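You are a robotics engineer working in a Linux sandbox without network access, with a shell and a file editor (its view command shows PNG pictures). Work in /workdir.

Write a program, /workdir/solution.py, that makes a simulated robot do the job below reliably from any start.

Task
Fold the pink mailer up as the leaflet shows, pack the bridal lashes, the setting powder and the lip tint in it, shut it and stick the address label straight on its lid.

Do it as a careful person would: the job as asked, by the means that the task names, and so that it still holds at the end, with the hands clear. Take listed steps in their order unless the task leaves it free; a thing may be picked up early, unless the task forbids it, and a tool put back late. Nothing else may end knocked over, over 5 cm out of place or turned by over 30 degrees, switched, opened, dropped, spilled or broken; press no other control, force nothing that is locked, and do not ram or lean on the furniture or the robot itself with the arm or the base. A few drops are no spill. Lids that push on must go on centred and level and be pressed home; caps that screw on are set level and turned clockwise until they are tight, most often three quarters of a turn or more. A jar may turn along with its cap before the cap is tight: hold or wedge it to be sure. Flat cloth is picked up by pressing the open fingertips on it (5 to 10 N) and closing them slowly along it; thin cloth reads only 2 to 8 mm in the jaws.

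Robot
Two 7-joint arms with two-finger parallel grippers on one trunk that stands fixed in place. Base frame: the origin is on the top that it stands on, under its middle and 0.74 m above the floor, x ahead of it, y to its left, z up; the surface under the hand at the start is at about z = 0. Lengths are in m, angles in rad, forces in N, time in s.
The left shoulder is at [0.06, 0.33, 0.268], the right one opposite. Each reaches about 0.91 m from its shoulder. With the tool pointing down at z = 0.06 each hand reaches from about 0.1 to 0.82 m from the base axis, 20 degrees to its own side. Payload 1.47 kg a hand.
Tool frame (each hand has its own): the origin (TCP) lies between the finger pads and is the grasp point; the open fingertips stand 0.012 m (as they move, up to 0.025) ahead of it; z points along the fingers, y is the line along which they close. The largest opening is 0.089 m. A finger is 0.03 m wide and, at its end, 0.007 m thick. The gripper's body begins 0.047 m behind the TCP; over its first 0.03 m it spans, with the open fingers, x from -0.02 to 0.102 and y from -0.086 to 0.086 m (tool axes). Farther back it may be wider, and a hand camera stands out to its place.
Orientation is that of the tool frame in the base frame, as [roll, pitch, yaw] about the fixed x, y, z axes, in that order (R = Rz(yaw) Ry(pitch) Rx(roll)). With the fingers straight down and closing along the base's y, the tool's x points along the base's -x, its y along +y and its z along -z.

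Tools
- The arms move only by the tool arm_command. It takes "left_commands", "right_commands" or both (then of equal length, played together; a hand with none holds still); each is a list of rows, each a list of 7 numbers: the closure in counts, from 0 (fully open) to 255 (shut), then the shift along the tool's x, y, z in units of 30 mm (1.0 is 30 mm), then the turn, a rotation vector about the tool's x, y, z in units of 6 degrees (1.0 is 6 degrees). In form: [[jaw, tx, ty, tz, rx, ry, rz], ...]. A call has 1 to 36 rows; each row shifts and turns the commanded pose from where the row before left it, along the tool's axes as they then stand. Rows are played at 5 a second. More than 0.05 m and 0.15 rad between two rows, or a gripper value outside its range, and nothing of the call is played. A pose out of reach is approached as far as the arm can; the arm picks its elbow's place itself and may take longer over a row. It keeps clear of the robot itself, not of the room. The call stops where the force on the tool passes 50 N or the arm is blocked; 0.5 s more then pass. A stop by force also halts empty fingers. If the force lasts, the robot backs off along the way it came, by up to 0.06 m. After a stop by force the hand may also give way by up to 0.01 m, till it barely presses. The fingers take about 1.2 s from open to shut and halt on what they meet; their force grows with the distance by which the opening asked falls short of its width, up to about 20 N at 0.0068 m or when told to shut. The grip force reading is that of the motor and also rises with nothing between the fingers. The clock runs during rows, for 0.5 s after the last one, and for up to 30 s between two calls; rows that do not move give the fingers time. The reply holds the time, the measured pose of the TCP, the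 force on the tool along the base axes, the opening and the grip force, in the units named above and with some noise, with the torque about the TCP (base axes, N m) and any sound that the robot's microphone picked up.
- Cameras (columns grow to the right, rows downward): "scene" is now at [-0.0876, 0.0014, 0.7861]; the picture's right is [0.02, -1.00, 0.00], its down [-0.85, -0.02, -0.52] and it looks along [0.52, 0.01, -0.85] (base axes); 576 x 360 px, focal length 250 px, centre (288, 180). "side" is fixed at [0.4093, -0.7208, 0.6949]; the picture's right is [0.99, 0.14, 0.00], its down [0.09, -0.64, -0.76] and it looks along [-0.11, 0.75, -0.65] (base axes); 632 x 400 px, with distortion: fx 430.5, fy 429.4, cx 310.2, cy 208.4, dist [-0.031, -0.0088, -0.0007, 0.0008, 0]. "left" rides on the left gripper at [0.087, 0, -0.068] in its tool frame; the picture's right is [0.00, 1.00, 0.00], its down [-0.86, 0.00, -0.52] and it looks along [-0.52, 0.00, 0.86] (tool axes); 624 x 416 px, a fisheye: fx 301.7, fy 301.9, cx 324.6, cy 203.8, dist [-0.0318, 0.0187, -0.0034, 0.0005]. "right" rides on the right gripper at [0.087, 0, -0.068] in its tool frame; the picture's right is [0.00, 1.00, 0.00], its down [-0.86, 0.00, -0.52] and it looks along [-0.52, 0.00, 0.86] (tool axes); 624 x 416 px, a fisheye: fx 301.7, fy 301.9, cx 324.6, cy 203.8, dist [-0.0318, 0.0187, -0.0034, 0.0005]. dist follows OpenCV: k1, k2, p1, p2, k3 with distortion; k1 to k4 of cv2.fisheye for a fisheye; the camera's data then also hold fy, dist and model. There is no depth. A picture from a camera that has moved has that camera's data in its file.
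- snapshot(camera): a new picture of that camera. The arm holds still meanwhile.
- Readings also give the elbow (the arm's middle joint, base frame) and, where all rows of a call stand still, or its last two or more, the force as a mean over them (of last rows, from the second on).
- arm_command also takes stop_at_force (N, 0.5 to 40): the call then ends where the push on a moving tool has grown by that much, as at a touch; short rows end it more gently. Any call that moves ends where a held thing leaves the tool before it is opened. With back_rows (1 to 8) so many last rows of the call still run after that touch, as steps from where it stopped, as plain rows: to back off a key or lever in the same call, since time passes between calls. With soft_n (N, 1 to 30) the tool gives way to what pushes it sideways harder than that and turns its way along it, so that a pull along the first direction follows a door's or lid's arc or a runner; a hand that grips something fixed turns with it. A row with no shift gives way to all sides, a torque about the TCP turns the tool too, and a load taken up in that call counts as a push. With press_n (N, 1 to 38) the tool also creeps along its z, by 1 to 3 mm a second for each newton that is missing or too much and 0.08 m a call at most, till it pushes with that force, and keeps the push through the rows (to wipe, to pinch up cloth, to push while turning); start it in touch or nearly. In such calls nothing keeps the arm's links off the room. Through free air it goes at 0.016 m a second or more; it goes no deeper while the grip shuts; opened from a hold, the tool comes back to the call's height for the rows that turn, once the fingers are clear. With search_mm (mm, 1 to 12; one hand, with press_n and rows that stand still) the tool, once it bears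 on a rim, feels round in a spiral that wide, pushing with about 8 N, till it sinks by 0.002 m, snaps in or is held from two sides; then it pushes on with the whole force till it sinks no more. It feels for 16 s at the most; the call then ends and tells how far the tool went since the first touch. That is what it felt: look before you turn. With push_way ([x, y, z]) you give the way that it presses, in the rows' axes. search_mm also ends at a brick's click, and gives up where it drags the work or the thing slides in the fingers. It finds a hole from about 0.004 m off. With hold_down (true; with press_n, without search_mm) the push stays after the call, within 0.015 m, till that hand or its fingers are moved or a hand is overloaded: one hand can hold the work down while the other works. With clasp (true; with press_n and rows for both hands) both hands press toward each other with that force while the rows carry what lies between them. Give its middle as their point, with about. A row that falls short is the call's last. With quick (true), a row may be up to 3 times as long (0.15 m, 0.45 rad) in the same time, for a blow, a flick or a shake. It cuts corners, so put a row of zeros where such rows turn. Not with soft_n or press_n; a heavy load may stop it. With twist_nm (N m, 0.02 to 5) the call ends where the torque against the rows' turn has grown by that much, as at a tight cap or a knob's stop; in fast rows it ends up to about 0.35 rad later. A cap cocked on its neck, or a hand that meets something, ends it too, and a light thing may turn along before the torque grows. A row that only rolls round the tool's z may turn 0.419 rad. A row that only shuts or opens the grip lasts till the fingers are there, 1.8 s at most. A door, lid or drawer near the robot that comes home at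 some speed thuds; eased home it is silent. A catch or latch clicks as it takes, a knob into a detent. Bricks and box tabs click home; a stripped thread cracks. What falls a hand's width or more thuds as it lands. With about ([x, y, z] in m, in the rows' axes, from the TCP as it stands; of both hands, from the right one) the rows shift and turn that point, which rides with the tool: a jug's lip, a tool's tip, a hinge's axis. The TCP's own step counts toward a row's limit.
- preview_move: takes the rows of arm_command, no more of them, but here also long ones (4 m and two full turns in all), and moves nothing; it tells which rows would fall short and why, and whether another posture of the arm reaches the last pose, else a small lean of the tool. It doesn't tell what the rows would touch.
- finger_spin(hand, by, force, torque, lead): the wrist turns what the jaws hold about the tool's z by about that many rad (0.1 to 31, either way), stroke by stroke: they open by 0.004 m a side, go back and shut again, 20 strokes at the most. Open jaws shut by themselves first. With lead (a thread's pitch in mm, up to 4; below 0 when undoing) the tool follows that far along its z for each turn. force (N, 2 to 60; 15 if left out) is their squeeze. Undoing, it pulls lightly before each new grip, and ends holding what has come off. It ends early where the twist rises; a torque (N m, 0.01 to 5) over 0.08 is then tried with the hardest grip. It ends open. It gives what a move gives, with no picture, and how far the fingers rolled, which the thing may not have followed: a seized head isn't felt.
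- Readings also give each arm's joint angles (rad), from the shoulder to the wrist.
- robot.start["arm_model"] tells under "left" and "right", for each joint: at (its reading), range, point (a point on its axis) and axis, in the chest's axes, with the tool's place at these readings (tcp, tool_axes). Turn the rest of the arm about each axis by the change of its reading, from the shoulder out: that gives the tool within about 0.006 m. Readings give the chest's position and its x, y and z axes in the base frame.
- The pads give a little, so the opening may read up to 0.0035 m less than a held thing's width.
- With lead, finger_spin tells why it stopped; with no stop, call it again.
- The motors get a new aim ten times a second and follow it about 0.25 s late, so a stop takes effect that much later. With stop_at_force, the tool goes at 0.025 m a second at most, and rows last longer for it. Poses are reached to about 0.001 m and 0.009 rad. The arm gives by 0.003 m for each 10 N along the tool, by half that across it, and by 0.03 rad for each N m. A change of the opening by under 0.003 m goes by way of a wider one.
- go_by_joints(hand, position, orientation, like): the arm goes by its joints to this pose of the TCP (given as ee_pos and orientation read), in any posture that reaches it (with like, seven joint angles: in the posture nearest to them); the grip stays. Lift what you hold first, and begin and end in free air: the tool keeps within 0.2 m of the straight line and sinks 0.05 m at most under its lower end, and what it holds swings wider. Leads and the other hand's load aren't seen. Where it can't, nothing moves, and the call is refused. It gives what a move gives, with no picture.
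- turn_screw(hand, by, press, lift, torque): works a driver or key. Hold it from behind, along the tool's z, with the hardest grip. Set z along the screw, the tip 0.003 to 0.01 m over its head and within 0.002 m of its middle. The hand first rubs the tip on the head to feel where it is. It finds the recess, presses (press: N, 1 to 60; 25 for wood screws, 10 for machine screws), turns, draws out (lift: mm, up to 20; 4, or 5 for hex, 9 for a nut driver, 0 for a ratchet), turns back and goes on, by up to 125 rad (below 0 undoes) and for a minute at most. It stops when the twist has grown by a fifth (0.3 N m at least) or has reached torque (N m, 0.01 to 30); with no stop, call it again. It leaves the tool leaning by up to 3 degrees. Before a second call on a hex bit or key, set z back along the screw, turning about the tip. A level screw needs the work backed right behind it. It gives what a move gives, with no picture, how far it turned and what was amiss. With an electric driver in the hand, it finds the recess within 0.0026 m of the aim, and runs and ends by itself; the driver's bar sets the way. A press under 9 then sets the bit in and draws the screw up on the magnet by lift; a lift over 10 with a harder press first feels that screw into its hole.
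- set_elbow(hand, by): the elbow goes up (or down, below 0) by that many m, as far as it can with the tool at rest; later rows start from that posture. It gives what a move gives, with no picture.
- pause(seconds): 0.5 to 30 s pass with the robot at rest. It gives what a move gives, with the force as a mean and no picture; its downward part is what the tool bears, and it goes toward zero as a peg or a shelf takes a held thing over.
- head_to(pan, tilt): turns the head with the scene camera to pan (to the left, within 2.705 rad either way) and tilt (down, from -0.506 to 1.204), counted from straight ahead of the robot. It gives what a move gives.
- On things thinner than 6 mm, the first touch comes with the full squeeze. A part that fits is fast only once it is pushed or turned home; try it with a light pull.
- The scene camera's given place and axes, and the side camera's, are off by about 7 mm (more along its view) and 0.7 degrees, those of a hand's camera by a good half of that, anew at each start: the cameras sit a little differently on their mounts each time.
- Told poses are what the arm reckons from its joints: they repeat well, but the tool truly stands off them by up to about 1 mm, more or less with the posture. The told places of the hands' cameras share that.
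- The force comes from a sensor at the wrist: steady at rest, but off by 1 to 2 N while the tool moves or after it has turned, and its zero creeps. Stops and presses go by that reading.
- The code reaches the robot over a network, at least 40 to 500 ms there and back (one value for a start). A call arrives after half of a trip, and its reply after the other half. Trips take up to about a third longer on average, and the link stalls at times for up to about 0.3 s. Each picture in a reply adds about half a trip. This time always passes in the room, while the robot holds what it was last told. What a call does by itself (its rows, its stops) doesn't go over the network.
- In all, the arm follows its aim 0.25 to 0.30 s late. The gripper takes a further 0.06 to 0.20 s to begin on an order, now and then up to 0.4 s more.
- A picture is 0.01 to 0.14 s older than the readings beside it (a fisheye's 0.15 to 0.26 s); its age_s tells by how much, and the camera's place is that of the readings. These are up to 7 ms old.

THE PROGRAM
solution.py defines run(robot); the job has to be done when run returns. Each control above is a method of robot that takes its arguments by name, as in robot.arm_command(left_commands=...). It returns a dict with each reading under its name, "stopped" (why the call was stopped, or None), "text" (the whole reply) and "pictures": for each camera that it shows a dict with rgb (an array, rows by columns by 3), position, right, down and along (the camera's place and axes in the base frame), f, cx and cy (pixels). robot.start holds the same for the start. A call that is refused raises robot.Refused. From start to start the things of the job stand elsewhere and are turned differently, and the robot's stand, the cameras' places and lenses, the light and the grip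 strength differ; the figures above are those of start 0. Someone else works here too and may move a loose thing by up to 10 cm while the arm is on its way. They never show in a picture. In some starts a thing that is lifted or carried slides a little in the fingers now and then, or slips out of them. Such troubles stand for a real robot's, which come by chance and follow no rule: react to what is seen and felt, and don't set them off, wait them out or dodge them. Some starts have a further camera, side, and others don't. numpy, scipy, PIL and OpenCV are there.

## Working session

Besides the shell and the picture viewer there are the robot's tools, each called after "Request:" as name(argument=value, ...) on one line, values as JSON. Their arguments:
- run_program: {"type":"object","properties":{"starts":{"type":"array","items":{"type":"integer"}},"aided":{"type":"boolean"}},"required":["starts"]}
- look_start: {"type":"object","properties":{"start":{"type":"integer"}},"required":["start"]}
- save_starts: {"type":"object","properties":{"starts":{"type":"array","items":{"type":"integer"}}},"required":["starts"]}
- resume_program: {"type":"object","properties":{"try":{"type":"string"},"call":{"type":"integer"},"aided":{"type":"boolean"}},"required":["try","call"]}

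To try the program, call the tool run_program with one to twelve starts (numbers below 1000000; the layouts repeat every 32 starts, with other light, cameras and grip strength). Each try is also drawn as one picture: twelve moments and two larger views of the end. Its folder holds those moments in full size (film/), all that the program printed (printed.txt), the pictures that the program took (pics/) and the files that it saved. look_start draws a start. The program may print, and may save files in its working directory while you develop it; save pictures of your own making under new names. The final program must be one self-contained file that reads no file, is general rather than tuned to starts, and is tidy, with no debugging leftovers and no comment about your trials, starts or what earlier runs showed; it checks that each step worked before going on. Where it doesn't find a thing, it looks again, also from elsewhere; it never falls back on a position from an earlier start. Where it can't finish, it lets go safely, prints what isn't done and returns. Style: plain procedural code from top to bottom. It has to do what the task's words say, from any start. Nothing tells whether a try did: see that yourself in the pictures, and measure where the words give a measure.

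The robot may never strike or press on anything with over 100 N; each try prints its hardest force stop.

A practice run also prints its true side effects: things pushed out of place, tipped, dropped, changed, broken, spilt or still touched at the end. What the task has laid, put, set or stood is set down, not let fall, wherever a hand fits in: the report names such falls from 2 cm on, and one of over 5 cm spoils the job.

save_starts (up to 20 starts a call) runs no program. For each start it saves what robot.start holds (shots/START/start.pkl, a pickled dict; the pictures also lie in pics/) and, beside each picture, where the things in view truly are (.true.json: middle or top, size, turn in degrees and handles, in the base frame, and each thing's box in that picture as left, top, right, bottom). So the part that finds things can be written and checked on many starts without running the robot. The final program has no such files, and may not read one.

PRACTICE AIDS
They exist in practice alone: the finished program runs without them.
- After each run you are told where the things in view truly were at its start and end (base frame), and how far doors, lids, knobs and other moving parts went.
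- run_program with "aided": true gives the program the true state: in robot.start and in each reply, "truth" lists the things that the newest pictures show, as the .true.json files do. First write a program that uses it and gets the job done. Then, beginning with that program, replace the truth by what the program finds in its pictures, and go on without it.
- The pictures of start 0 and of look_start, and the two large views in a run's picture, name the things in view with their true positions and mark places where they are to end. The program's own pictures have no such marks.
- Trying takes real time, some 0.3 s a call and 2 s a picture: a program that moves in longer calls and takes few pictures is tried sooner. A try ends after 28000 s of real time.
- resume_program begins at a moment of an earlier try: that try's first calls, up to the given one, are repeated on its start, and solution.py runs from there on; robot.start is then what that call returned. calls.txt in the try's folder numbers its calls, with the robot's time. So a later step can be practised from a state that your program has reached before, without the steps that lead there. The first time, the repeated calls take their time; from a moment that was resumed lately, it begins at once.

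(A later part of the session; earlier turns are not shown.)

Request:
run_program(starts=[208,209,210,211,212,213,214,215,216,217,218,219])

```text
start 208: the program ran to its end; ended at 1220 s after 510 calls; force stops 0; side effects: none; picture: runs/124_start208/film.png
truly, at the start (base frame, m): pink mailer middle [0.13, 0.165, 0.002], turned -60.0 degrees; bridal lashes middle [0.025, 0.49, 0.013], turned -90.0 degrees; pink mailer inside top [0.133, 0.167, 0.003], turned -60.0 degrees; setting powder middle [0.181, 0.49, 0.013], turned -90.0 degrees; lip tint middle [0.103, 0.49, 0.014], turned -90.0 degrees; address label middle [0.091, -0.215, 0.076], turned -69.0 degrees; shorts middle [0.608, -0.231, 0.028], its own corners (two of the hem, then the upper outer ends) [[0.533, -0.239, 0.001], [0.623, -0.138, 0.002], [0.573, -0.181, 0.023], [0.707, -0.192, 0.001]], the middle of its top edge [0.669, -0.177, 0.017], 20% lying open; folded shorts middle [0.34, -0.448, 0.024], turned 0.0 degrees; folded shorts middle [0.34, -0.455, 0.008], turned 0.0 degrees; folded pyjama top middle [0.325, 0.722, 0.031], turned -90.0 degrees; order tray middle [0.105, 0.49, 0.006], turned -90.0 degrees; folded pyjama top middle [0.322, 0.716, 0.01], turned -91.0 degrees
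truly, at the end (base frame, m): pink mailer middle [0.3, 0.012, 0.002], turned 37.0 degrees; bridal lashes middle [0.291, 0.011, 0.012], turned -142.0 degrees; pink mailer inside top [0.298, 0.015, 0.003], turned 37.0 degrees; lip tint middle [0.289, 0.011, 0.046], turned -144.0 degrees; address label middle [0.293, 0.012, 0.07], turned 36.0 degrees; label feeder middle [0.148, -0.192, 0.038], turned -69.0 degrees; pink mailer left wall top middle [0.228, -0.042, 0.071], turned to 89.4 degrees (shut 90.0, open 0.0); pink mailer right wall top middle [0.372, 0.066, 0.071], turned to 89.1 degrees (shut 90.0, open 0.0); pink mailer left front ear middle [0.245, -0.065, 0.035], turned to 89.7 degrees (shut 90.0, open 0.0); pink mailer right back ear middle [0.356, 0.088, 0.034], turned to 89.5 degrees (shut 90.0, open 0.0); pink mailer right lid wing middle [0.361, 0.06, 0.043], turned to 100.5 degrees (shut 90.0, open 0.0); pink mailer left lid wing middle [0.236, -0.032, 0.043], turned to 100.1 degrees (shut 90.0, open 0.0); pink mailer left outer wall middle [0.225, -0.044, 0.036], turned to 89.6 degrees (shut 90.0, open 0.0); pink mailer left inner wall middle [0.231, -0.039, 0.037], turned to 90.0 degrees (shut 90.0, open 0.0); pink mailer right outer wall middle [0.375, 0.068, 0.036], turned to 89.6 degrees (shut 90.0, open 0.0); pink mailer front wall middle [0.331, -0.03, 0.036], turned to 89.2 degrees (shut 90.0, open 0.0)
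truly, parts that move: pink mailer tuck flap turns from 90 (shut) to 0 (open) degrees: -0 at the start, -26.7 to 114.6 on the way, 88.1 at the end; pink mailer left lid wing turns from 90 (shut) to 0 (open) degrees: 0 at the start, 0 to 172 on the way, 100.1 at the end; pink mailer lid turns from 90 (shut) to 0 (open) degrees: -0 at the start, -68.7 to 91.5 on the way, 91.5 at the end; pink mailer left back ear turns from 90 (shut) to 0 (open) degrees: 0 at the start, -69.1 to 165.5 on the way, 90 at the end; pink mailer back wall turns from 90 (shut) to 0 (open) degrees: -0 at the start, -0.1 to 159.6 on the way, 91.1 at the end; pink mailer right lid wing turns from 90 (shut) to 0 (open) degrees: 0 at the start, 0 to 172 on the way, 100.5 at the end; pink mailer left inner wall turns from 90 (shut) to 0 (open) degrees: -0 at the start, -0 to 106 on the way, 90 at the end; pink mailer right inner wall turns from 90 (shut) to 0 (open) degrees: -0 at the start, -0 to 109.7 on the way, 90.3 at the end
The mailer is folded, packed, shut and labelled.

start 209: the program ran to its end; ended at 798 s after 420 calls; force stops 0; side effects: none; picture: runs/124_start209/film.png
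truly, at the start (base frame, m): pink mailer middle [0.313, 0.013, 0.002], turned 119.0 degrees; bridal lashes middle [0.366, -0.279, 0.013], turned -176.0 degrees; pink mailer inside top [0.31, 0.011, 0.003], turned 119.0 degrees; setting powder middle [0.378, -0.434, 0.013], turned -176.0 degrees; lip tint middle [0.372, -0.357, 0.014], turned -176.0 degrees; address label middle [0.305, 0.325, 0.076], turned 54.0 degrees; order tray middle [0.372, -0.359, 0.006], turned -176.0 degrees; pink mailer front wall middle [0.388, 0.054, 0.002], turned to 0.0 degrees (shut 90.0, open 0.0); pink mailer left front ear middle [0.442, -0.045, 0.002], turned to -0.0 degrees (shut 90.0, open 0.0); pink mailer left outer wall middle [0.375, -0.099, 0.002], turned to -0.0 degrees (shut 90.0, open 0.0); pink mailer right front ear middle [0.332, 0.152, 0.002], turned to -0.0 degrees (shut 90.0, open 0.0); pink mailer left wall top middle [0.394, -0.132, 0.002], turned to -0.0 degrees (shut 90.0, open 0.0); pink mailer back wall middle [0.238, -0.029, 0.002], turned to -0.0 degrees (shut 90.0, open 0.0); pink mailer right outer wall middle [0.251, 0.125, 0.002], turned to -0.0 degrees (shut 90.0, open 0.0); pink mailer left back ear middle [0.294, -0.127, 0.002], turned to 0.0 degrees (shut 90.0, open 0.0); pink mailer left inner wall middle [0.412, -0.165, 0.002], turned to -0.0 degrees (shut 90.0, open 0.0)
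truly, at the end (base frame, m): pink mailer middle [0.373, 0.022, 0.002], turned 112.0 degrees; bridal lashes middle [0.376, 0.013, 0.012], turned -69.0 degrees; pink mailer inside top [0.369, 0.021, 0.003], turned 112.0 degrees; setting powder middle [0.369, 0.021, 0.029], turned -68.0 degrees; lip tint middle [0.373, 0.021, 0.046], turned -68.0 degrees; address label middle [0.365, 0.027, 0.07], turned 112.0 degrees; pink mailer right wall top middle [0.34, 0.106, 0.071], turned to 90.5 degrees (shut 90.0, open 0.0); pink mailer left wall top middle [0.406, -0.062, 0.07], turned to 91.1 degrees (shut 90.0, open 0.0); label feeder middle [0.255, 0.361, 0.038], turned 54.0 degrees; pink mailer right front ear middle [0.367, 0.116, 0.035], turned to 89.9 degrees (shut 90.0, open 0.0); pink mailer left back ear middle [0.38, -0.072, 0.034], turned to 90.0 degrees (shut 90.0, open 0.0); pink mailer right outer wall middle [0.339, 0.109, 0.036], turned to 89.6 degrees (shut 90.0, open 0.0); pink mailer left outer wall middle [0.407, -0.065, 0.036], turned to 89.6 degrees (shut 90.0, open 0.0); pink mailer right inner wall middle [0.341, 0.102, 0.037], turned to 88.9 degrees (shut 90.0, open 0.0); pink mailer right lid wing middle [0.343, 0.092, 0.044], turned to 102.4 degrees (shut 90.0, open 0.0); pink mailer left lid wing middle [0.399, -0.05, 0.044], turned to 102.4 degrees (shut 90.0, open 0.0)
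truly, parts that move: pink mailer front wall turns from 90 (shut) to 0 (open) degrees: 0 at the start, 0 to 136.7 on the way, 89.1 at the end; pink mailer left front ear turns from 90 (shut) to 0 (open) degrees: -0 at the start, -4 to 159.3 on the way, 89.9 at the end; pink mailer left outer wall turns from 90 (shut) to 0 (open) degrees: -0 at the start, -0 to 90.4 on the way, 89.6 at the end; pink mailer right front ear turns from 90 (shut) to 0 (open) degrees: -0 at the start, -4 to 164.7 on the way, 89.9 at the end; pink mailer left wall top turns from 90 (shut) to 0 (open) degrees: -0 at the start, -0 to 94.2 on the way, 91.1 at the end; pink mailer back wall turns from 90 (shut) to 0 (open) degrees: -0 at the start, -0 to 161.1 on the way, 91.1 at the end; pink mailer right outer wall turns from 90 (shut) to 0 (open) degrees: -0 at the start, -0 to 90.5 on the way, 89.6 at the end; pink mailer left back ear turns from 90 (shut) to 0 (open) degrees: 0 at the start, -73.6 to 168.5 on the way, 90 at the end
The mailer is folded, packed, shut and labelled.

start 210: the program ran to its end; ended at 1261 s after 622 calls; force stops 0; side effects: none; picture: runs/124_start210/film.png
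truly, at the start (base frame, m): pink mailer middle [0.069, 0.164, 0.002], turned -88.0 degrees; bridal lashes middle [0.029, 0.487, 0.013], turned -93.0 degrees; pink mailer inside top [0.073, 0.164, 0.003], turned -88.0 degrees; setting powder middle [0.185, 0.478, 0.013], turned -93.0 degrees; lip tint middle [0.107, 0.482, 0.014], turned -93.0 degrees; address label middle [0.101, -0.183, 0.076], turned -67.0 degrees; leaflet middle [0.524, 0.185, 0.133], turned -78.0 degrees; pink mailer tuck flap middle [0.32, 0.174, 0.002], turned to -0.0 degrees (shut 90.0, open 0.0); pink mailer right lid wing middle [0.243, 0.064, 0.002], turned to 0.0 degrees (shut 90.0, open 0.0); shorts middle [0.608, -0.231, 0.028], its own corners (two of the hem, then the upper outer ends) [[0.533, -0.238, 0.001], [0.623, -0.138, 0.002], [0.573, -0.181, 0.023], [0.708, -0.192, 0.001]], the middle of its top edge [0.669, -0.177, 0.017], 20% lying open; folded pyjama top middle [0.324, 0.722, 0.031], turned -90.0 degrees; pink mailer lid middle [0.239, 0.171, 0.002], turned to -0.0 degrees (shut 90.0, open 0.0); folded pyjama top middle [0.321, 0.716, 0.01], turned -91.0 degrees; order tray middle [0.109, 0.482, 0.006], turned -93.0 degrees; pink mailer right back ear middle [0.158, 0.055, 0.002], turned to 0.0 degrees (shut 90.0, open 0.0); label feeder middle [0.157, -0.159, 0.038], turned -67.0 degrees
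truly, at the end (base frame, m): pink mailer middle [0.22, 0.129, 0.002], turned 51.0 degrees; pink mailer inside top [0.217, 0.131, 0.003], turned 51.0 degrees; setting powder middle [0.212, 0.145, 0.028], turned 141.0 degrees; lip tint middle [0.215, 0.134, 0.046], turned -129.0 degrees; address label middle [0.217, 0.126, 0.07], turned 54.0 degrees; label feeder middle [0.157, -0.159, 0.038], turned -67.0 degrees; pink mailer right wall top middle [0.277, 0.199, 0.071], turned to 88.0 degrees (shut 90.0, open 0.0); pink mailer right back ear middle [0.255, 0.216, 0.034], turned to 89.5 degrees (shut 90.0, open 0.0); pink mailer right outer wall middle [0.279, 0.201, 0.036], turned to 89.6 degrees (shut 90.0, open 0.0); pink mailer left wall top middle [0.163, 0.059, 0.071], turned to 89.0 degrees (shut 90.0, open 0.0); pink mailer right lid wing middle [0.267, 0.19, 0.043], turned to 99.6 degrees (shut 90.0, open 0.0); pink mailer right inner wall middle [0.274, 0.196, 0.037], turned to 91.4 degrees (shut 90.0, open 0.0); pink mailer left front ear middle [0.185, 0.041, 0.035], turned to 89.5 degrees (shut 90.0, open 0.0); pink mailer left lid wing middle [0.177, 0.079, 0.049], turned to 129.3 degrees (shut 90.0, open 0.0); pink mailer left outer wall middle [0.16, 0.056, 0.036], turned to 89.6 degrees (shut 90.0, open 0.0); pink mailer left inner wall middle [0.165, 0.062, 0.037], turned to 90.4 degrees (shut 90.0, open 0.0)
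truly, parts that move: pink mailer tuck flap turns from 90 (shut) to 0 (open) degrees: -0 at the start, -26.6 to 114.6 on the way, 88.1 at the end; pink mailer right lid wing turns from 90 (shut) to 0 (open) degrees: 0 at the start, 0 to 172 on the way, 99.6 at the end; pink mailer lid turns from 90 (shut) to 0 (open) degrees: -0 at the start, -67.1 to 91.5 on the way, 91.5 at the end; pink mailer right back ear turns from 90 (shut) to 0 (open) degrees: 0 at the start, -54.8 to 165.1 on the way, 89.5 at the end; pink mailer left lid wing turns from 90 (shut) to 0 (open) degrees: 0 at the start, 0 to 172 on the way, 129.3 at the end; pink mailer left back ear turns from 90 (shut) to 0 (open) degrees: 0 at the start, -29.4 to 166.4 on the way, 89.5 at the end; pink mailer back wall turns from 90 (shut) to 0 (open) degrees: -0 at the start, -0.1 to 155.2 on the way, 91.1 at the end; pink mailer left inner wall turns from 90 (shut) to 0 (open) degrees: -0 at the start, -0 to 105.5 on the way, 90.4 at the end
Trying to lock the other side: the side wall did not click home.
Trying to lock the other side: the side wall did not click home.
The mailer is folded, packed, shut and labelled.

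start 211: the program ran to its end; ended at 1023 s after 515 calls; force stops 0; side effects: none; picture: runs/124_start211/film.png
truly, at the start (base frame, m): pink mailer middle [0.111, 0.164, 0.002], turned -65.0 degrees; bridal lashes middle [0.013, 0.537, 0.013], turned -88.0 degrees; pink mailer inside top [0.115, 0.166, 0.003], turned -65.0 degrees; setting powder middle [0.169, 0.544, 0.013], turned -88.0 degrees; lip tint middle [0.091, 0.541, 0.014], turned -88.0 degrees; address label middle [0.039, -0.121, 0.076], turned -87.0 degrees; leaflet middle [0.537, 0.228, 0.133], turned -88.0 degrees; pink mailer right lid wing middle [0.31, 0.14, 0.002], turned to 0.0 degrees (shut 90.0, open 0.0); pink mailer right back ear middle [0.236, 0.099, 0.002], turned to 0.0 degrees (shut 90.0, open 0.0); pink mailer right inner wall middle [0.198, -0.019, 0.002], turned to -0.0 degrees (shut 90.0, open 0.0); pink mailer right wall top middle [0.182, 0.014, 0.002], turned to -0.0 degrees (shut 90.0, open 0.0); pink mailer lid middle [0.265, 0.237, 0.002], turned to -0.0 degrees (shut 90.0, open 0.0); pink mailer tuck flap middle [0.338, 0.272, 0.002], turned to -0.0 degrees (shut 90.0, open 0.0); pink mailer right outer wall middle [0.166, 0.049, 0.002], turned to -0.0 degrees (shut 90.0, open 0.0); order tray middle [0.093, 0.541, 0.006], turned -88.0 degrees; pink mailer back wall middle [0.189, 0.201, 0.002], turned to -0.0 degrees (shut 90.0, open 0.0)
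truly, at the end (base frame, m): pink mailer middle [0.283, 0.045, 0.002], turned 41.0 degrees; bridal lashes middle [0.273, 0.046, 0.012], turned -139.0 degrees; pink mailer inside top [0.28, 0.048, 0.003], turned 41.0 degrees; setting powder middle [0.274, 0.051, 0.029], turned 132.0 degrees; lip tint middle [0.278, 0.044, 0.046], turned -139.0 degrees; address label middle [0.278, 0.043, 0.07], turned 40.0 degrees; pink mailer right wall top middle [0.35, 0.104, 0.071], turned to 90.0 degrees (shut 90.0, open 0.0); pink mailer left wall top middle [0.215, -0.015, 0.07], turned to 91.5 degrees (shut 90.0, open 0.0); pink mailer left front ear middle [0.234, -0.037, 0.035], turned to 89.4 degrees (shut 90.0, open 0.0); pink mailer right back ear middle [0.332, 0.125, 0.034], turned to 89.5 degrees (shut 90.0, open 0.0); pink mailer right lid wing middle [0.34, 0.097, 0.043], turned to 99.7 degrees (shut 90.0, open 0.0); label feeder middle [0.1, -0.118, 0.038], turned -87.0 degrees; pink mailer right outer wall middle [0.353, 0.106, 0.036], turned to 89.6 degrees (shut 90.0, open 0.0); pink mailer left outer wall middle [0.212, -0.017, 0.036], turned to 89.6 degrees (shut 90.0, open 0.0); pink mailer right inner wall middle [0.348, 0.102, 0.037], turned to 89.5 degrees (shut 90.0, open 0.0); pink mailer left lid wing middle [0.223, -0.005, 0.043], turned to 99.9 degrees (shut 90.0, open 0.0)
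truly, parts that move: pink mailer right lid wing turns from 90 (shut) to 0 (open) degrees: 0 at the start, 0 to 172 on the way, 99.7 at the end; pink mailer right back ear turns from 90 (shut) to 0 (open) degrees: 0 at the start, -71.3 to 168.6 on the way, 89.5 at the end; pink mailer right inner wall turns from 90 (shut) to 0 (open) degrees: -0 at the start, -0 to 107.2 on the way, 89.5 at the end; pink mailer right wall top turns from 90 (shut) to 0 (open) degrees: -0 at the start, -0 to 92.4 on the way, 90 at the end; pink mailer lid turns from 90 (shut) to 0 (open) degrees: -0 at the start, -68 to 91.5 on the way, 91.5 at the end; pink mailer tuck flap turns from 90 (shut) to 0 (open) degrees: -0 at the start, -27.2 to 114.6 on the way, 88.1 at the end; pink mailer right outer wall turns from 90 (shut) to 0 (open) degrees: -0 at the start, -0 to 90.4 on the way, 89.6 at the end; pink mailer back wall turns from 90 (shut) to 0 (open) degrees: -0 at the start, -0.1 to 160.3 on the way, 91.1 at the end
The mailer is folded, packed, shut and labelled.

start 212: the program ran to its end; ended at 754 s after 411 calls; force stops 0; side effects: none; picture: runs/124_start212/film.png
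truly, at the start (base frame, m): pink mailer middle [0.208, 0.062, 0.002], turned 97.0 degrees; bridal lashes middle [0.255, -0.268, 0.013], turned -172.0 degrees; pink mailer inside top [0.205, 0.062, 0.003], turned 97.0 degrees; setting powder middle [0.277, -0.422, 0.013], turned -172.0 degrees; lip tint middle [0.266, -0.345, 0.014], turned -172.0 degrees; address label middle [0.288, 0.421, 0.076], turned 93.0 degrees; pink mailer front wall middle [0.294, 0.073, 0.002], turned to 0.0 degrees (shut 90.0, open 0.0); pink mailer left front ear middle [0.306, -0.039, 0.002], turned to -0.0 degrees (shut 90.0, open 0.0); pink mailer right front ear middle [0.278, 0.184, 0.002], turned to -0.0 degrees (shut 90.0, open 0.0); order tray middle [0.266, -0.347, 0.006], turned -172.0 degrees; pink mailer left outer wall middle [0.224, -0.065, 0.002], turned to -0.0 degrees (shut 90.0, open 0.0); pink mailer left wall top middle [0.229, -0.102, 0.002], turned to -0.0 degrees (shut 90.0, open 0.0); pink mailer left inner wall middle [0.234, -0.139, 0.002], turned to -0.0 degrees (shut 90.0, open 0.0); pink mailer right outer wall middle [0.193, 0.189, 0.002], turned to -0.0 degrees (shut 90.0, open 0.0); pink mailer right wall top middle [0.188, 0.227, 0.002], turned to -0.0 degrees (shut 90.0, open 0.0); pink mailer left back ear middle [0.139, -0.06, 0.002], turned to 0.0 degrees (shut 90.0, open 0.0)
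truly, at the end (base frame, m): pink mailer middle [0.287, -0.041, 0.002], turned 97.0 degrees; bridal lashes middle [0.286, -0.041, 0.012], turned -82.0 degrees; pink mailer inside top [0.283, -0.042, 0.003], turned 97.0 degrees; setting powder middle [0.283, -0.043, 0.029], turned -82.0 degrees; lip tint middle [0.288, -0.052, 0.046], turned -82.0 degrees; address label middle [0.282, -0.034, 0.07], turned 97.0 degrees; pink mailer right wall top middle [0.276, 0.048, 0.07], turned to 91.1 degrees (shut 90.0, open 0.0); pink mailer left wall top middle [0.298, -0.131, 0.07], turned to 91.6 degrees (shut 90.0, open 0.0); order tray middle [0.266, -0.347, 0.006], turned -172.0 degrees; pink mailer right outer wall middle [0.275, 0.052, 0.036], turned to 89.6 degrees (shut 90.0, open 0.0); pink mailer left outer wall middle [0.298, -0.134, 0.036], turned to 89.6 degrees (shut 90.0, open 0.0); pink mailer right front ear middle [0.305, 0.052, 0.035], turned to 89.8 degrees (shut 90.0, open 0.0); pink mailer left back ear middle [0.27, -0.134, 0.034], turned to 90.0 degrees (shut 90.0, open 0.0); pink mailer right inner wall middle [0.276, 0.044, 0.037], turned to 88.3 degrees (shut 90.0, open 0.0); pink mailer right lid wing middle [0.275, 0.034, 0.044], turned to 102.4 degrees (shut 90.0, open 0.0); pink mailer left inner wall middle [0.297, -0.127, 0.037], turned to 87.8 degrees (shut 90.0, open 0.0)
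truly, parts that move: pink mailer front wall turns from 90 (shut) to 0 (open) degrees: 0 at the start, 0 to 137.4 on the way, 89.1 at the end; pink mailer left front ear turns from 90 (shut) to 0 (open) degrees: -0 at the start, -5 to 164.9 on the way, 90 at the end; pink mailer right front ear turns from 90 (shut) to 0 (open) degrees: -0 at the start, -5 to 160.4 on the way, 89.8 at the end; pink mailer left outer wall turns from 90 (shut) to 0 (open) degrees: -0 at the start, -0 to 90.4 on the way, 89.6 at the end; pink mailer left wall top turns from 90 (shut) to 0 (open) degrees: -0 at the start, -0 to 94.2 on the way, 91.6 at the end; pink mailer left inner wall turns from 90 (shut) to 0 (open) degrees: -0 at the start, -0 to 102.1 on the way, 87.8 at the end; pink mailer right outer wall turns from 90 (shut) to 0 (open) degrees: -0 at the start, -0 to 90.4 on the way, 89.6 at the end; pink mailer right wall top turns from 90 (shut) to 0 (open) degrees: -0 at the start, -0 to 93.1 on the way, 91.1 at the end
The mailer is folded, packed, shut and labelled.

start 213: the program ran to its end; ended at 921 s after 416 calls; force stops 0; side effects: none; picture: runs/124_start213/film.png
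truly, at the start (base frame, m): pink mailer middle [0.295, -0.008, 0.002], turned 117.0 degrees; bridal lashes middle [0.375, -0.39, 0.013], turned 90.0 degrees; pink mailer inside top [0.292, -0.009, 0.003], turned 117.0 degrees; setting powder middle [0.219, -0.39, 0.013], turned 90.0 degrees; lip tint middle [0.297, -0.39, 0.014], turned 90.0 degrees; address label middle [0.398, 0.32, 0.076], turned 116.0 degrees; folded pyjama top middle [0.075, -0.622, 0.031], turned 90.0 degrees; folded pyjama top middle [0.078, -0.616, 0.01], turned 89.0 degrees; pink mailer left front ear middle [0.422, -0.069, 0.002], turned to -0.0 degrees (shut 90.0, open 0.0); pink mailer front wall middle [0.371, 0.032, 0.002], turned to 0.0 degrees (shut 90.0, open 0.0); pink mailer left outer wall middle [0.354, -0.121, 0.002], turned to -0.0 degrees (shut 90.0, open 0.0); pink mailer left wall top middle [0.371, -0.155, 0.002], turned to -0.0 degrees (shut 90.0, open 0.0); pink mailer left inner wall middle [0.388, -0.188, 0.002], turned to -0.0 degrees (shut 90.0, open 0.0); pink mailer right front ear middle [0.318, 0.131, 0.002], turned to -0.0 degrees (shut 90.0, open 0.0); pink mailer left back ear middle [0.272, -0.147, 0.002], turned to 0.0 degrees (shut 90.0, open 0.0); pink mailer back wall middle [0.219, -0.047, 0.002], turned to -0.0 degrees (shut 90.0, open 0.0)
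truly, at the end (base frame, m): pink mailer middle [0.339, -0.054, 0.002], turned 109.0 degrees; bridal lashes middle [0.34, -0.054, 0.012], turned -70.0 degrees; pink mailer inside top [0.335, -0.055, 0.003], turned 109.0 degrees; setting powder middle [0.333, -0.056, 0.029], turned 109.0 degrees; lip tint middle [0.339, -0.056, 0.046], turned -71.0 degrees; address label middle [0.334, -0.046, 0.07], turned 109.0 degrees; label feeder middle [0.343, 0.294, 0.038], turned 116.0 degrees; pink mailer right wall top middle [0.31, 0.032, 0.071], turned to 90.5 degrees (shut 90.0, open 0.0); pink mailer left wall top middle [0.369, -0.139, 0.07], turned to 92.6 degrees (shut 90.0, open 0.0); pink mailer right front ear middle [0.337, 0.041, 0.035], turned to 89.4 degrees (shut 90.0, open 0.0); order tray middle [0.295, -0.39, 0.006], turned 90.0 degrees; pink mailer left back ear middle [0.342, -0.148, 0.034], turned to 90.0 degrees (shut 90.0, open 0.0); pink mailer right outer wall middle [0.308, 0.035, 0.036], turned to 89.6 degrees (shut 90.0, open 0.0); pink mailer left outer wall middle [0.37, -0.142, 0.036], turned to 89.6 degrees (shut 90.0, open 0.0); pink mailer right inner wall middle [0.311, 0.028, 0.037], turned to 88.9 degrees (shut 90.0, open 0.0); pink mailer left lid wing middle [0.362, -0.127, 0.044], turned to 102.5 degrees (shut 90.0, open 0.0)
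truly, parts that move: pink mailer left front ear turns from 90 (shut) to 0 (open) degrees: -0 at the start, -3.9 to 162.9 on the way, 89.9 at the end; pink mailer front wall turns from 90 (shut) to 0 (open) degrees: 0 at the start, 0 to 136.7 on the way, 89.1 at the end; pink mailer left outer wall turns from 90 (shut) to 0 (open) degrees: -0 at the start, -0 to 90.5 on the way, 89.6 at the end; pink mailer left wall top turns from 90 (shut) to 0 (open) degrees: -0 at the start, -0 to 94.1 on the way, 92.6 at the end; pink mailer left inner wall turns from 90 (shut) to 0 (open) degrees: -0 at the start, -0 to 100.5 on the way, 86.8 at the end; pink mailer right front ear turns from 90 (shut) to 0 (open) degrees: -0 at the start, -3.9 to 154.2 on the way, 89.4 at the end; pink mailer left back ear turns from 90 (shut) to 0 (open) degrees: 0 at the start, -72.2 to 164.9 on the way, 90 at the end; pink mailer back wall turns from 90 (shut) to 0 (open) degrees: -0 at the start, -0 to 160.6 on the way, 91.1 at the end
The mailer is folded, packed, shut and labelled.

start 214: the program ran to its end; ended at 823 s after 417 calls; force stops 0; side effects: none; picture: runs/124_start214/film.png
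truly, at the start (base frame, m): pink mailer middle [0.315, -0.001, 0.002], turned 60.0 degrees; bridal lashes middle [0.375, -0.39, 0.013], turned 90.0 degrees; pink mailer inside top [0.311, 0.001, 0.003], turned 60.0 degrees; setting powder middle [0.219, -0.39, 0.013], turned 90.0 degrees; lip tint middle [0.297, -0.39, 0.014], turned 90.0 degrees; address label middle [0.382, 0.285, 0.076], turned 94.0 degrees; pink mailer right front ear middle [0.444, 0.054, 0.002], turned to -0.0 degrees (shut 90.0, open 0.0); pink mailer right outer wall middle [0.379, 0.109, 0.002], turned to -0.0 degrees (shut 90.0, open 0.0); folded pyjama top middle [0.075, -0.622, 0.031], turned 90.0 degrees; pink mailer front wall middle [0.389, -0.044, 0.002], turned to 0.0 degrees (shut 90.0, open 0.0); pink mailer right wall top middle [0.398, 0.142, 0.002], turned to -0.0 degrees (shut 90.0, open 0.0); pink mailer right back ear middle [0.298, 0.138, 0.002], turned to 0.0 degrees (shut 90.0, open 0.0); pink mailer right inner wall middle [0.416, 0.174, 0.002], turned to -0.0 degrees (shut 90.0, open 0.0); folded pyjama top middle [0.078, -0.616, 0.01], turned 89.0 degrees; pink mailer back wall middle [0.24, 0.042, 0.002], turned to -0.0 degrees (shut 90.0, open 0.0); pink mailer left front ear middle [0.332, -0.141, 0.002], turned to -0.0 degrees (shut 90.0, open 0.0)
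truly, at the end (base frame, m): pink mailer middle [0.368, -0.048, 0.002], turned 115.0 degrees; bridal lashes middle [0.366, -0.049, 0.012], turned -65.0 degrees; pink mailer inside top [0.364, -0.05, 0.003], turned 115.0 degrees; setting powder middle [0.362, -0.051, 0.029], turned 115.0 degrees; lip tint middle [0.367, -0.05, 0.046], turned -66.0 degrees; address label middle [0.361, -0.043, 0.07], turned 116.0 degrees; label feeder middle [0.321, 0.281, 0.038], turned 94.0 degrees; pink mailer right wall top middle [0.33, 0.034, 0.071], turned to 89.9 degrees (shut 90.0, open 0.0); pink mailer left wall top middle [0.405, -0.13, 0.07], turned to 91.3 degrees (shut 90.0, open 0.0); pink mailer right front ear middle [0.357, 0.046, 0.035], turned to 89.5 degrees (shut 90.0, open 0.0); pink mailer left back ear middle [0.38, -0.141, 0.034], turned to 90.0 degrees (shut 90.0, open 0.0); pink mailer right outer wall middle [0.329, 0.037, 0.036], turned to 89.6 degrees (shut 90.0, open 0.0); pink mailer left outer wall middle [0.407, -0.133, 0.036], turned to 89.6 degrees (shut 90.0, open 0.0); pink mailer right inner wall middle [0.332, 0.03, 0.037], turned to 89.5 degrees (shut 90.0, open 0.0); pink mailer right lid wing middle [0.334, 0.021, 0.044], turned to 102.4 degrees (shut 90.0, open 0.0); pink mailer left lid wing middle [0.398, -0.118, 0.044], turned to 102.4 degrees (shut 90.0, open 0.0)
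truly, parts that move: pink mailer right front ear turns from 90 (shut) to 0 (open) degrees: -0 at the start, -5.4 to 163.7 on the way, 89.5 at the end; pink mailer right outer wall turns from 90 (shut) to 0 (open) degrees: -0 at the start, -0 to 90.5 on the way, 89.6 at the end; pink mailer front wall turns from 90 (shut) to 0 (open) degrees: 0 at the start, 0 to 137.6 on the way, 89.1 at the end; pink mailer right wall top turns from 90 (shut) to 0 (open) degrees: -0 at the start, -0 to 89.9 on the way, 89.9 at the end; pink mailer right back ear turns from 90 (shut) to 0 (open) degrees: 0 at the start, -68.4 to 165.7 on the way, 89.7 at the end; pink mailer right inner wall turns from 90 (shut) to 0 (open) degrees: -0 at the start, -0 to 102.4 on the way, 89.5 at the end; pink mailer back wall turns from 90 (shut) to 0 (open) degrees: -0 at the start, -0 to 159.5 on the way, 91.1 at the end; pink mailer left front ear turns from 90 (shut) to 0 (open) degrees: -0 at the start, -5.4 to 161.5 on the way, 89.8 at the end
The mailer is folded, packed, shut and labelled.

start 215: the program ran to its end; ended at 1101 s after 519 calls; force stops 0; side effects: none; picture: runs/124_start215/film.png
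truly, at the start (base frame, m): pink mailer middle [0.122, -0.159, 0.002], turned -108.0 degrees; bridal lashes middle [0.025, 0.19, 0.013], turned -90.0 degrees; pink mailer inside top [0.126, -0.16, 0.003], turned -108.0 degrees; setting powder middle [0.181, 0.19, 0.013], turned -90.0 degrees; lip tint middle [0.103, 0.19, 0.014], turned -90.0 degrees; address label middle [0.056, -0.494, 0.076], turned -82.0 degrees; leaflet middle [0.528, -0.113, 0.133], turned -81.0 degrees; pink mailer left lid wing middle [0.316, -0.109, 0.002], turned to 0.0 degrees (shut 90.0, open 0.0); pink mailer tuck flap middle [0.361, -0.236, 0.002], turned to -0.0 degrees (shut 90.0, open 0.0); label feeder middle [0.117, -0.486, 0.038], turned -82.0 degrees; pink mailer right lid wing middle [0.25, -0.313, 0.002], turned to 0.0 degrees (shut 90.0, open 0.0); pink mailer lid middle [0.284, -0.211, 0.002], turned to -0.0 degrees (shut 90.0, open 0.0); pink mailer left back ear middle [0.237, -0.078, 0.002], turned to 0.0 degrees (shut 90.0, open 0.0); pink mailer right back ear middle [0.167, -0.292, 0.002], turned to 0.0 degrees (shut 90.0, open 0.0); pink mailer back wall middle [0.204, -0.185, 0.002], turned to -0.0 degrees (shut 90.0, open 0.0); pink mailer right inner wall middle [0.059, -0.352, 0.002], turned to -0.0 degrees (shut 90.0, open 0.0)
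truly, at the end (base frame, m): pink mailer middle [0.238, -0.02, 0.002], turned 36.0 degrees; bridal lashes middle [0.233, -0.015, 0.012], turned 35.0 degrees; pink mailer inside top [0.236, -0.017, 0.003], turned 36.0 degrees; setting powder middle [0.234, -0.012, 0.029], turned -55.0 degrees; lip tint middle [0.233, -0.019, 0.046], turned 36.0 degrees; address label middle [0.23, -0.022, 0.07], turned 35.0 degrees; pink mailer right wall top middle [0.312, 0.033, 0.071], turned to 90.3 degrees (shut 90.0, open 0.0); pink mailer right back ear middle [0.295, 0.056, 0.034], turned to 89.5 degrees (shut 90.0, open 0.0); pink mailer left wall top middle [0.165, -0.073, 0.07], turned to 92.3 degrees (shut 90.0, open 0.0); pink mailer right lid wing middle [0.3, 0.027, 0.043], turned to 99.6 degrees (shut 90.0, open 0.0); pink mailer right outer wall middle [0.314, 0.035, 0.036], turned to 89.6 degrees (shut 90.0, open 0.0); pink mailer right inner wall middle [0.309, 0.031, 0.037], turned to 89.1 degrees (shut 90.0, open 0.0); folded pyjama top middle [0.325, 0.422, 0.031], turned -90.0 degrees; pink mailer front wall middle [0.269, -0.062, 0.036], turned to 89.2 degrees (shut 90.0, open 0.0); order tray middle [0.105, 0.19, 0.006], turned -90.0 degrees; pink mailer tuck flap middle [0.267, -0.059, 0.035], turned to 88.1 degrees (shut 90.0, open 0.0)
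truly, parts that move: pink mailer left lid wing turns from 90 (shut) to 0 (open) degrees: 0 at the start, -0.4 to 172 on the way, 99.8 at the end; pink mailer tuck flap turns from 90 (shut) to 0 (open) degrees: -0 at the start, -27 to 114.5 on the way, 88.1 at the end; pink mailer right lid wing turns from 90 (shut) to 0 (open) degrees: 0 at the start, 0 to 172 on the way, 99.6 at the end; pink mailer lid turns from 90 (shut) to 0 (open) degrees: -0 at the start, -68.6 to 91.5 on the way, 91.5 at the end; pink mailer left back ear turns from 90 (shut) to 0 (open) degrees: 0 at the start, -71.9 to 167.6 on the way, 89.5 at the end; pink mailer right back ear turns from 90 (shut) to 0 (open) degrees: 0 at the start, -71.9 to 165.3 on the way, 89.5 at the end; pink mailer back wall turns from 90 (shut) to 0 (open) degrees: -0 at the start, -0.1 to 160.5 on the way, 91.1 at the end; pink mailer right inner wall turns from 90 (shut) to 0 (open) degrees: -0 at the start, -0 to 106.3 on the way, 89.1 at the end
The mailer is folded, packed, shut and labelled.

start 216: the program ran to its end; ended at 753 s after 417 calls; force stops 0; side effects: none; picture: runs/124_start216/film.png
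truly, at the start (base frame, m): pink mailer middle [0.185, 0.027, 0.002], turned 93.0 degrees; bridal lashes middle [0.269, -0.284, 0.013], turned -178.0 degrees; pink mailer inside top [0.181, 0.027, 0.003], turned 93.0 degrees; setting powder middle [0.274, -0.44, 0.013], turned -178.0 degrees; lip tint middle [0.272, -0.362, 0.014], turned -178.0 degrees; address label middle [0.288, 0.402, 0.076], turned 83.0 degrees; order tray middle [0.272, -0.364, 0.006], turned -178.0 degrees; pink mailer front wall middle [0.271, 0.032, 0.002], turned to 0.0 degrees (shut 90.0, open 0.0); pink mailer left front ear middle [0.276, -0.081, 0.002], turned to -0.0 degrees (shut 90.0, open 0.0); pink mailer right front ear middle [0.263, 0.144, 0.002], turned to -0.0 degrees (shut 90.0, open 0.0); pink mailer left outer wall middle [0.192, -0.101, 0.002], turned to -0.0 degrees (shut 90.0, open 0.0); pink mailer right outer wall middle [0.178, 0.155, 0.002], turned to -0.0 degrees (shut 90.0, open 0.0); pink mailer left inner wall middle [0.196, -0.176, 0.002], turned to -0.0 degrees (shut 90.0, open 0.0); pink mailer left wall top middle [0.194, -0.139, 0.002], turned to -0.0 degrees (shut 90.0, open 0.0); pink mailer right wall top middle [0.176, 0.192, 0.002], turned to -0.0 degrees (shut 90.0, open 0.0); pink mailer back wall middle [0.099, 0.022, 0.002], turned to -0.0 degrees (shut 90.0, open 0.0)
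truly, at the end (base frame, m): pink mailer middle [0.29, -0.062, 0.002], turned 100.0 degrees; bridal lashes middle [0.295, -0.065, 0.012], turned -83.0 degrees; pink mailer inside top [0.286, -0.063, 0.003], turned 100.0 degrees; setting powder middle [0.289, -0.063, 0.029], turned -80.0 degrees; lip tint middle [0.291, -0.065, 0.046], turned -80.0 degrees; address label middle [0.285, -0.055, 0.07], turned 99.0 degrees; pink mailer left wall top middle [0.306, -0.151, 0.07], turned to 91.6 degrees (shut 90.0, open 0.0); pink mailer right wall top middle [0.275, 0.027, 0.07], turned to 92.9 degrees (shut 90.0, open 0.0); order tray middle [0.272, -0.364, 0.006], turned -178.0 degrees; pink mailer left outer wall middle [0.306, -0.154, 0.036], turned to 89.6 degrees (shut 90.0, open 0.0); pink mailer right outer wall middle [0.274, 0.03, 0.036], turned to 89.6 degrees (shut 90.0, open 0.0); pink mailer right front ear middle [0.303, 0.031, 0.035], turned to 89.7 degrees (shut 90.0, open 0.0); pink mailer left back ear middle [0.278, -0.156, 0.034], turned to 90.0 degrees (shut 90.0, open 0.0); pink mailer left inner wall middle [0.305, -0.147, 0.037], turned to 87.8 degrees (shut 90.0, open 0.0); pink mailer left lid wing middle [0.301, -0.138, 0.044], turned to 102.4 degrees (shut 90.0, open 0.0); pink mailer right inner wall middle [0.275, 0.023, 0.037], turned to 86.5 degrees (shut 90.0, open 0.0)
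truly, parts that move: pink mailer front wall turns from 90 (shut) to 0 (open) degrees: 0 at the start, 0 to 137 on the way, 89.1 at the end; pink mailer left front ear turns from 90 (shut) to 0 (open) degrees: -0 at the start, -4.5 to 165.8 on the way, 90 at the end; pink mailer right front ear turns from 90 (shut) to 0 (open) degrees: -0 at the start, -4.5 to 161.5 on the way, 89.7 at the end; pink mailer left outer wall turns from 90 (shut) to 0 (open) degrees: -0 at the start, -0 to 90.4 on the way, 89.6 at the end; pink mailer right outer wall turns from 90 (shut) to 0 (open) degrees: -0 at the start, -0 to 90.5 on the way, 89.6 at the end; pink mailer left inner wall turns from 90 (shut) to 0 (open) degrees: -0 at the start, -0 to 104.8 on the way, 87.8 at the end; pink mailer left wall top turns from 90 (shut) to 0 (open) degrees: -0 at the start, -0 to 93.4 on the way, 91.6 at the end; pink mailer right wall top turns from 90 (shut) to 0 (open) degrees: -0 at the start, -0 to 94.2 on the way, 92.9 at the end
The mailer is folded, packed, shut and labelled.

start 217: the program ran to its end; ended at 776 s after 415 calls; force stops 0; side effects: none; picture: runs/124_start217/film.png
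truly, at the start (base frame, m): pink mailer middle [0.261, -0.016, 0.002], turned 96.0 degrees; bridal lashes middle [0.291, -0.5, 0.013], turned 3.0 degrees; pink mailer inside top [0.257, -0.017, 0.003], turned 96.0 degrees; setting powder middle [0.284, -0.345, 0.013], turned 3.0 degrees; lip tint middle [0.288, -0.422, 0.014], turned 3.0 degrees; address label middle [0.305, 0.328, 0.076], turned 83.0 degrees; pink mailer front wall middle [0.347, -0.008, 0.002], turned to 0.0 degrees (shut 90.0, open 0.0); pink mailer left front ear middle [0.356, -0.12, 0.002], turned to -0.0 degrees (shut 90.0, open 0.0); folded pyjama top middle [0.025, -0.572, 0.031], turned 90.0 degrees; pink mailer right front ear middle [0.335, 0.104, 0.002], turned to -0.0 degrees (shut 90.0, open 0.0); folded pyjama top middle [0.028, -0.566, 0.01], turned 89.0 degrees; pink mailer left outer wall middle [0.274, -0.144, 0.002], turned to -0.0 degrees (shut 90.0, open 0.0); pink mailer left wall top middle [0.277, -0.181, 0.002], turned to -0.0 degrees (shut 90.0, open 0.0); pink mailer right outer wall middle [0.249, 0.111, 0.002], turned to -0.0 degrees (shut 90.0, open 0.0); pink mailer left inner wall middle [0.281, -0.218, 0.002], turned to -0.0 degrees (shut 90.0, open 0.0); pink mailer right wall top middle [0.245, 0.149, 0.002], turned to -0.0 degrees (shut 90.0, open 0.0)
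truly, at the end (base frame, m): pink mailer middle [0.318, -0.069, 0.002], turned 106.0 degrees; pink mailer inside top [0.314, -0.07, 0.003], turned 106.0 degrees; setting powder middle [0.303, -0.073, 0.029], turned 109.0 degrees; lip tint middle [0.317, -0.07, 0.046], turned 107.0 degrees; address label middle [0.31, -0.062, 0.07], turned 108.0 degrees; pink mailer left wall top middle [0.343, -0.155, 0.07], turned to 92.3 degrees (shut 90.0, open 0.0); pink mailer right wall top middle [0.292, 0.018, 0.071], turned to 90.0 degrees (shut 90.0, open 0.0); pink mailer right front ear middle [0.321, 0.026, 0.035], turned to 89.5 degrees (shut 90.0, open 0.0); pink mailer left back ear middle [0.316, -0.163, 0.034], turned to 90.0 degrees (shut 90.0, open 0.0); pink mailer left outer wall middle [0.344, -0.159, 0.036], turned to 89.6 degrees (shut 90.0, open 0.0); pink mailer right outer wall middle [0.291, 0.021, 0.036], turned to 89.6 degrees (shut 90.0, open 0.0); order tray middle [0.288, -0.42, 0.006], turned 3.0 degrees; pink mailer left lid wing middle [0.337, -0.144, 0.043], turned to 100.1 degrees (shut 90.0, open 0.0); pink mailer left inner wall middle [0.342, -0.152, 0.037], turned to 87.1 degrees (shut 90.0, open 0.0); pink mailer right inner wall middle [0.293, 0.014, 0.037], turned to 89.4 degrees (shut 90.0, open 0.0); pink mailer right lid wing middle [0.294, 0.005, 0.043], turned to 100.1 degrees (shut 90.0, open 0.0)
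truly, parts that move: pink mailer front wall turns from 90 (shut) to 0 (open) degrees: 0 at the start, 0 to 137.4 on the way, 89.1 at the end; pink mailer left front ear turns from 90 (shut) to 0 (open) degrees: -0 at the start, -5.1 to 164.2 on the way, 90 at the end; pink mailer right front ear turns from 90 (shut) to 0 (open) degrees: -0 at the start, -5.1 to 159.3 on the way, 89.5 at the end; pink mailer left outer wall turns from 90 (shut) to 0 (open) degrees: -0 at the start, -0 to 90.5 on the way, 89.6 at the end; pink mailer left wall top turns from 90 (shut) to 0 (open) degrees: -0 at the start, -0 to 94 on the way, 92.3 at the end; pink mailer right outer wall turns from 90 (shut) to 0 (open) degrees: -0 at the start, -0 to 90.4 on the way, 89.6 at the end; pink mailer left inner wall turns from 90 (shut) to 0 (open) degrees: -0 at the start, -0 to 101.4 on the way, 87.1 at the end; pink mailer right wall top turns from 90 (shut) to 0 (open) degrees: -0 at the start, -0 to 90 on the way, 90 at the end
The mailer is folded, packed, shut and labelled.

start 218: the program ran to its end; ended at 895 s after 424 calls; force stops 0; side effects: none; picture: runs/124_start218/film.png
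truly, at the start (base frame, m): pink mailer middle [0.313, 0.026, 0.002], turned 116.0 degrees; bridal lashes middle [0.388, -0.291, 0.013], turned 90.0 degrees; pink mailer inside top [0.31, 0.025, 0.003], turned 116.0 degrees; setting powder middle [0.232, -0.291, 0.013], turned 90.0 degrees; lip tint middle [0.31, -0.291, 0.014], turned 90.0 degrees; address label middle [0.344, 0.365, 0.076], turned 78.0 degrees; pink mailer left inner wall middle [0.403, -0.156, 0.002], turned to -0.0 degrees (shut 90.0, open 0.0); pink mailer left wall top middle [0.387, -0.123, 0.002], turned to -0.0 degrees (shut 90.0, open 0.0); order tray middle [0.308, -0.291, 0.006], turned 90.0 degrees; pink mailer left outer wall middle [0.37, -0.089, 0.002], turned to -0.0 degrees (shut 90.0, open 0.0); pink mailer front wall middle [0.39, 0.064, 0.002], turned to 0.0 degrees (shut 90.0, open 0.0); pink mailer left front ear middle [0.439, -0.038, 0.002], turned to -0.0 degrees (shut 90.0, open 0.0); pink mailer right front ear middle [0.34, 0.165, 0.002], turned to -0.0 degrees (shut 90.0, open 0.0); pink mailer left back ear middle [0.287, -0.112, 0.002], turned to 0.0 degrees (shut 90.0, open 0.0); pink mailer right outer wall middle [0.257, 0.141, 0.002], turned to -0.0 degrees (shut 90.0, open 0.0); pink mailer back wall middle [0.236, -0.012, 0.002], turned to -0.0 degrees (shut 90.0, open 0.0)
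truly, at the end (base frame, m): pink mailer middle [0.364, -0.031, 0.002], turned 113.0 degrees; bridal lashes middle [0.365, -0.032, 0.012], turned 113.0 degrees; pink mailer inside top [0.361, -0.033, 0.003], turned 113.0 degrees; setting powder middle [0.357, -0.034, 0.029], turned 113.0 degrees; lip tint middle [0.363, -0.035, 0.046], turned 113.0 degrees; address label middle [0.358, -0.024, 0.07], turned 115.0 degrees; pink mailer right wall top middle [0.329, 0.052, 0.07], turned to 91.0 degrees (shut 90.0, open 0.0); pink mailer left wall top middle [0.4, -0.114, 0.071], turned to 90.8 degrees (shut 90.0, open 0.0); order tray middle [0.31, -0.285, 0.006], turned 90.0 degrees; pink mailer right front ear middle [0.356, 0.063, 0.035], turned to 89.9 degrees (shut 90.0, open 0.0); pink mailer left back ear middle [0.374, -0.125, 0.034], turned to 90.0 degrees (shut 90.0, open 0.0); pink mailer right outer wall middle [0.328, 0.055, 0.036], turned to 89.6 degrees (shut 90.0, open 0.0); pink mailer left outer wall middle [0.401, -0.117, 0.036], turned to 89.6 degrees (shut 90.0, open 0.0); pink mailer left lid wing middle [0.393, -0.102, 0.044], turned to 102.4 degrees (shut 90.0, open 0.0); pink mailer right inner wall middle [0.33, 0.048, 0.037], turned to 88.4 degrees (shut 90.0, open 0.0); pink mailer right lid wing middle [0.332, 0.038, 0.044], turned to 102.5 degrees (shut 90.0, open 0.0)
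truly, parts that move: pink mailer left inner wall turns from 90 (shut) to 0 (open) degrees: -0 at the start, -0 to 110.8 on the way, 88.6 at the end; pink mailer left wall top turns from 90 (shut) to 0 (open) degrees: -0 at the start, -0 to 92.7 on the way, 90.8 at the end; pink mailer left outer wall turns from 90 (shut) to 0 (open) degrees: -0 at the start, -0 to 90.5 on the way, 89.6 at the end; pink mailer front wall turns from 90 (shut) to 0 (open) degrees: 0 at the start, 0 to 136.7 on the way, 89.1 at the end; pink mailer left front ear turns from 90 (shut) to 0 (open) degrees: -0 at the start, -4.1 to 161.6 on the way, 90 at the end; pink mailer right front ear turns from 90 (shut) to 0 (open) degrees: -0 at the start, -4.1 to 159.6 on the way, 89.9 at the end; pink mailer left back ear turns from 90 (shut) to 0 (open) degrees: 0 at the start, -73.4 to 167.2 on the way, 90 at the end; pink mailer right outer wall turns from 90 (shut) to 0 (open) degrees: -0 at the start, -0 to 90.4 on the way, 89.6 at the end
The mailer is folded, packed, shut and labelled.

start 219: the program ran to its end; ended at 469 s after 215 calls; force stops 0; side effects: none; picture: runs/124_start219/film.png
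truly, at the start (base frame, m): pink mailer middle [0.237, -0.061, 0.002], turned 73.0 degrees; bridal lashes middle [0.293, -0.497, 0.013], turned -8.0 degrees; pink mailer inside top [0.233, -0.06, 0.003], turned 73.0 degrees; setting powder middle [0.316, -0.342, 0.013], turned -8.0 degrees; lip tint middle [0.304, -0.42, 0.014], turned -8.0 degrees; address label middle [0.283, 0.34, 0.076], turned 102.0 degrees; pink mailer right front ear middle [0.35, 0.022, 0.002], turned to -0.0 degrees (shut 90.0, open 0.0); pink mailer front wall middle [0.319, -0.086, 0.002], turned to 0.0 degrees (shut 90.0, open 0.0); pink mailer left front ear middle [0.285, -0.194, 0.002], turned to -0.0 degrees (shut 90.0, open 0.0); folded pyjama top middle [0.025, -0.572, 0.031], turned 90.0 degrees; pink mailer right outer wall middle [0.274, 0.061, 0.002], turned to -0.0 degrees (shut 90.0, open 0.0); pink mailer right wall top middle [0.285, 0.098, 0.002], turned to -0.0 degrees (shut 90.0, open 0.0); folded pyjama top middle [0.028, -0.566, 0.01], turned 89.0 degrees; pink mailer right inner wall middle [0.295, 0.133, 0.002], turned to -0.0 degrees (shut 90.0, open 0.0); pink mailer left outer wall middle [0.2, -0.184, 0.002], turned to -0.0 degrees (shut 90.0, open 0.0); pink mailer right back ear middle [0.188, 0.071, 0.002], turned to 0.0 degrees (shut 90.0, open 0.0)
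truly, at the end (base frame, m): pink mailer middle [0.407, 0.058, 0.002], turned 87.0 degrees; bridal lashes middle [0.293, -0.497, 0.013], turned -8.0 degrees; pink mailer inside top [0.403, 0.058, 0.003], turned 87.0 degrees; setting powder middle [0.316, -0.342, 0.013], turned -8.0 degrees; lip tint middle [0.304, -0.42, 0.014], turned -8.0 degrees; address label middle [0.283, 0.34, 0.076], turned 102.0 degrees; pink mailer right lid wing middle [0.328, 0.169, 0.112], turned to -0.0 degrees (shut 90.0, open 0.0); pink mailer left lid wing middle [0.317, -0.045, 0.112], turned to 1.0 degrees (shut 90.0, open 0.0); pink mailer left wall top middle [0.401, -0.078, 0.059], turned to 40.7 degrees (shut 90.0, open 0.0); pink mailer left inner wall middle [0.402, -0.046, 0.073], turned to 68.7 degrees (shut 90.0, open 0.0); pink mailer right inner wall middle [0.417, 0.26, 0.004], turned to 0.9 degrees (shut 90.0, open 0.0); pink mailer left outer wall middle [0.402, -0.057, 0.029], turned to 51.5 degrees (shut 90.0, open 0.0); pink mailer right back ear middle [0.349, 0.172, 0.033], turned to -22.0 degrees (shut 90.0, open 0.0); pink mailer right wall top middle [0.416, 0.224, 0.002], turned to 0.9 degrees (shut 90.0, open 0.0); pink mailer right front ear middle [0.47, 0.168, 0.034], turned to -0.2 degrees (shut 90.0, open 0.0); pink mailer left front ear middle [0.437, -0.034, 0.038], turned to 89.3 degrees (shut 90.0, open 0.0)
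truly, parts that move: pink mailer right front ear turns from 90 (shut) to 0 (open) degrees: -0 at the start, -5.8 to -0 on the way, -0.2 at the end; pink mailer front wall turns from 90 (shut) to 0 (open) degrees: 0 at the start, 0 to 137.9 on the way, 81.1 at the end; pink mailer left front ear turns from 90 (shut) to 0 (open) degrees: -0 at the start, -5.8 to 164.5 on the way, 89.3 at the end; pink mailer right outer wall turns from 90 (shut) to 0 (open) degrees: -0 at the start, -0 to 2.6 on the way, 0.4 at the end; pink mailer right wall top turns from 90 (shut) to 0 (open) degrees: -0 at the start, -0 to 1.2 on the way, 0.9 at the end; pink mailer right inner wall turns from 90 (shut) to 0 (open) degrees: -0 at the start, -0 to 1.2 on the way, 0.9 at the end; pink mailer left outer wall turns from 90 (shut) to 0 (open) degrees: -0 at the start, -0 to 90.5 on the way, 51.5 at the end; pink mailer right back ear turns from 90 (shut) to 0 (open) degrees: 0 at the start, -48.5 to 0.4 on the way, -22 at the end
Trying to lock one side: the side wall did not click home.
Trying to lock one side: the side wall did not click home.
Trying to lock one side: the side wall did not click home.
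Trying to lock one side: the side wall did not click home.
Not done: lock one side, lock the other side, pack the bridal lashes, pack the setting powder, pack the lip tint, fold one wing, fold the other wing, bend the tuck flap, shut the lid, make room for the label, take the label, lay the label on, press the label down.
```

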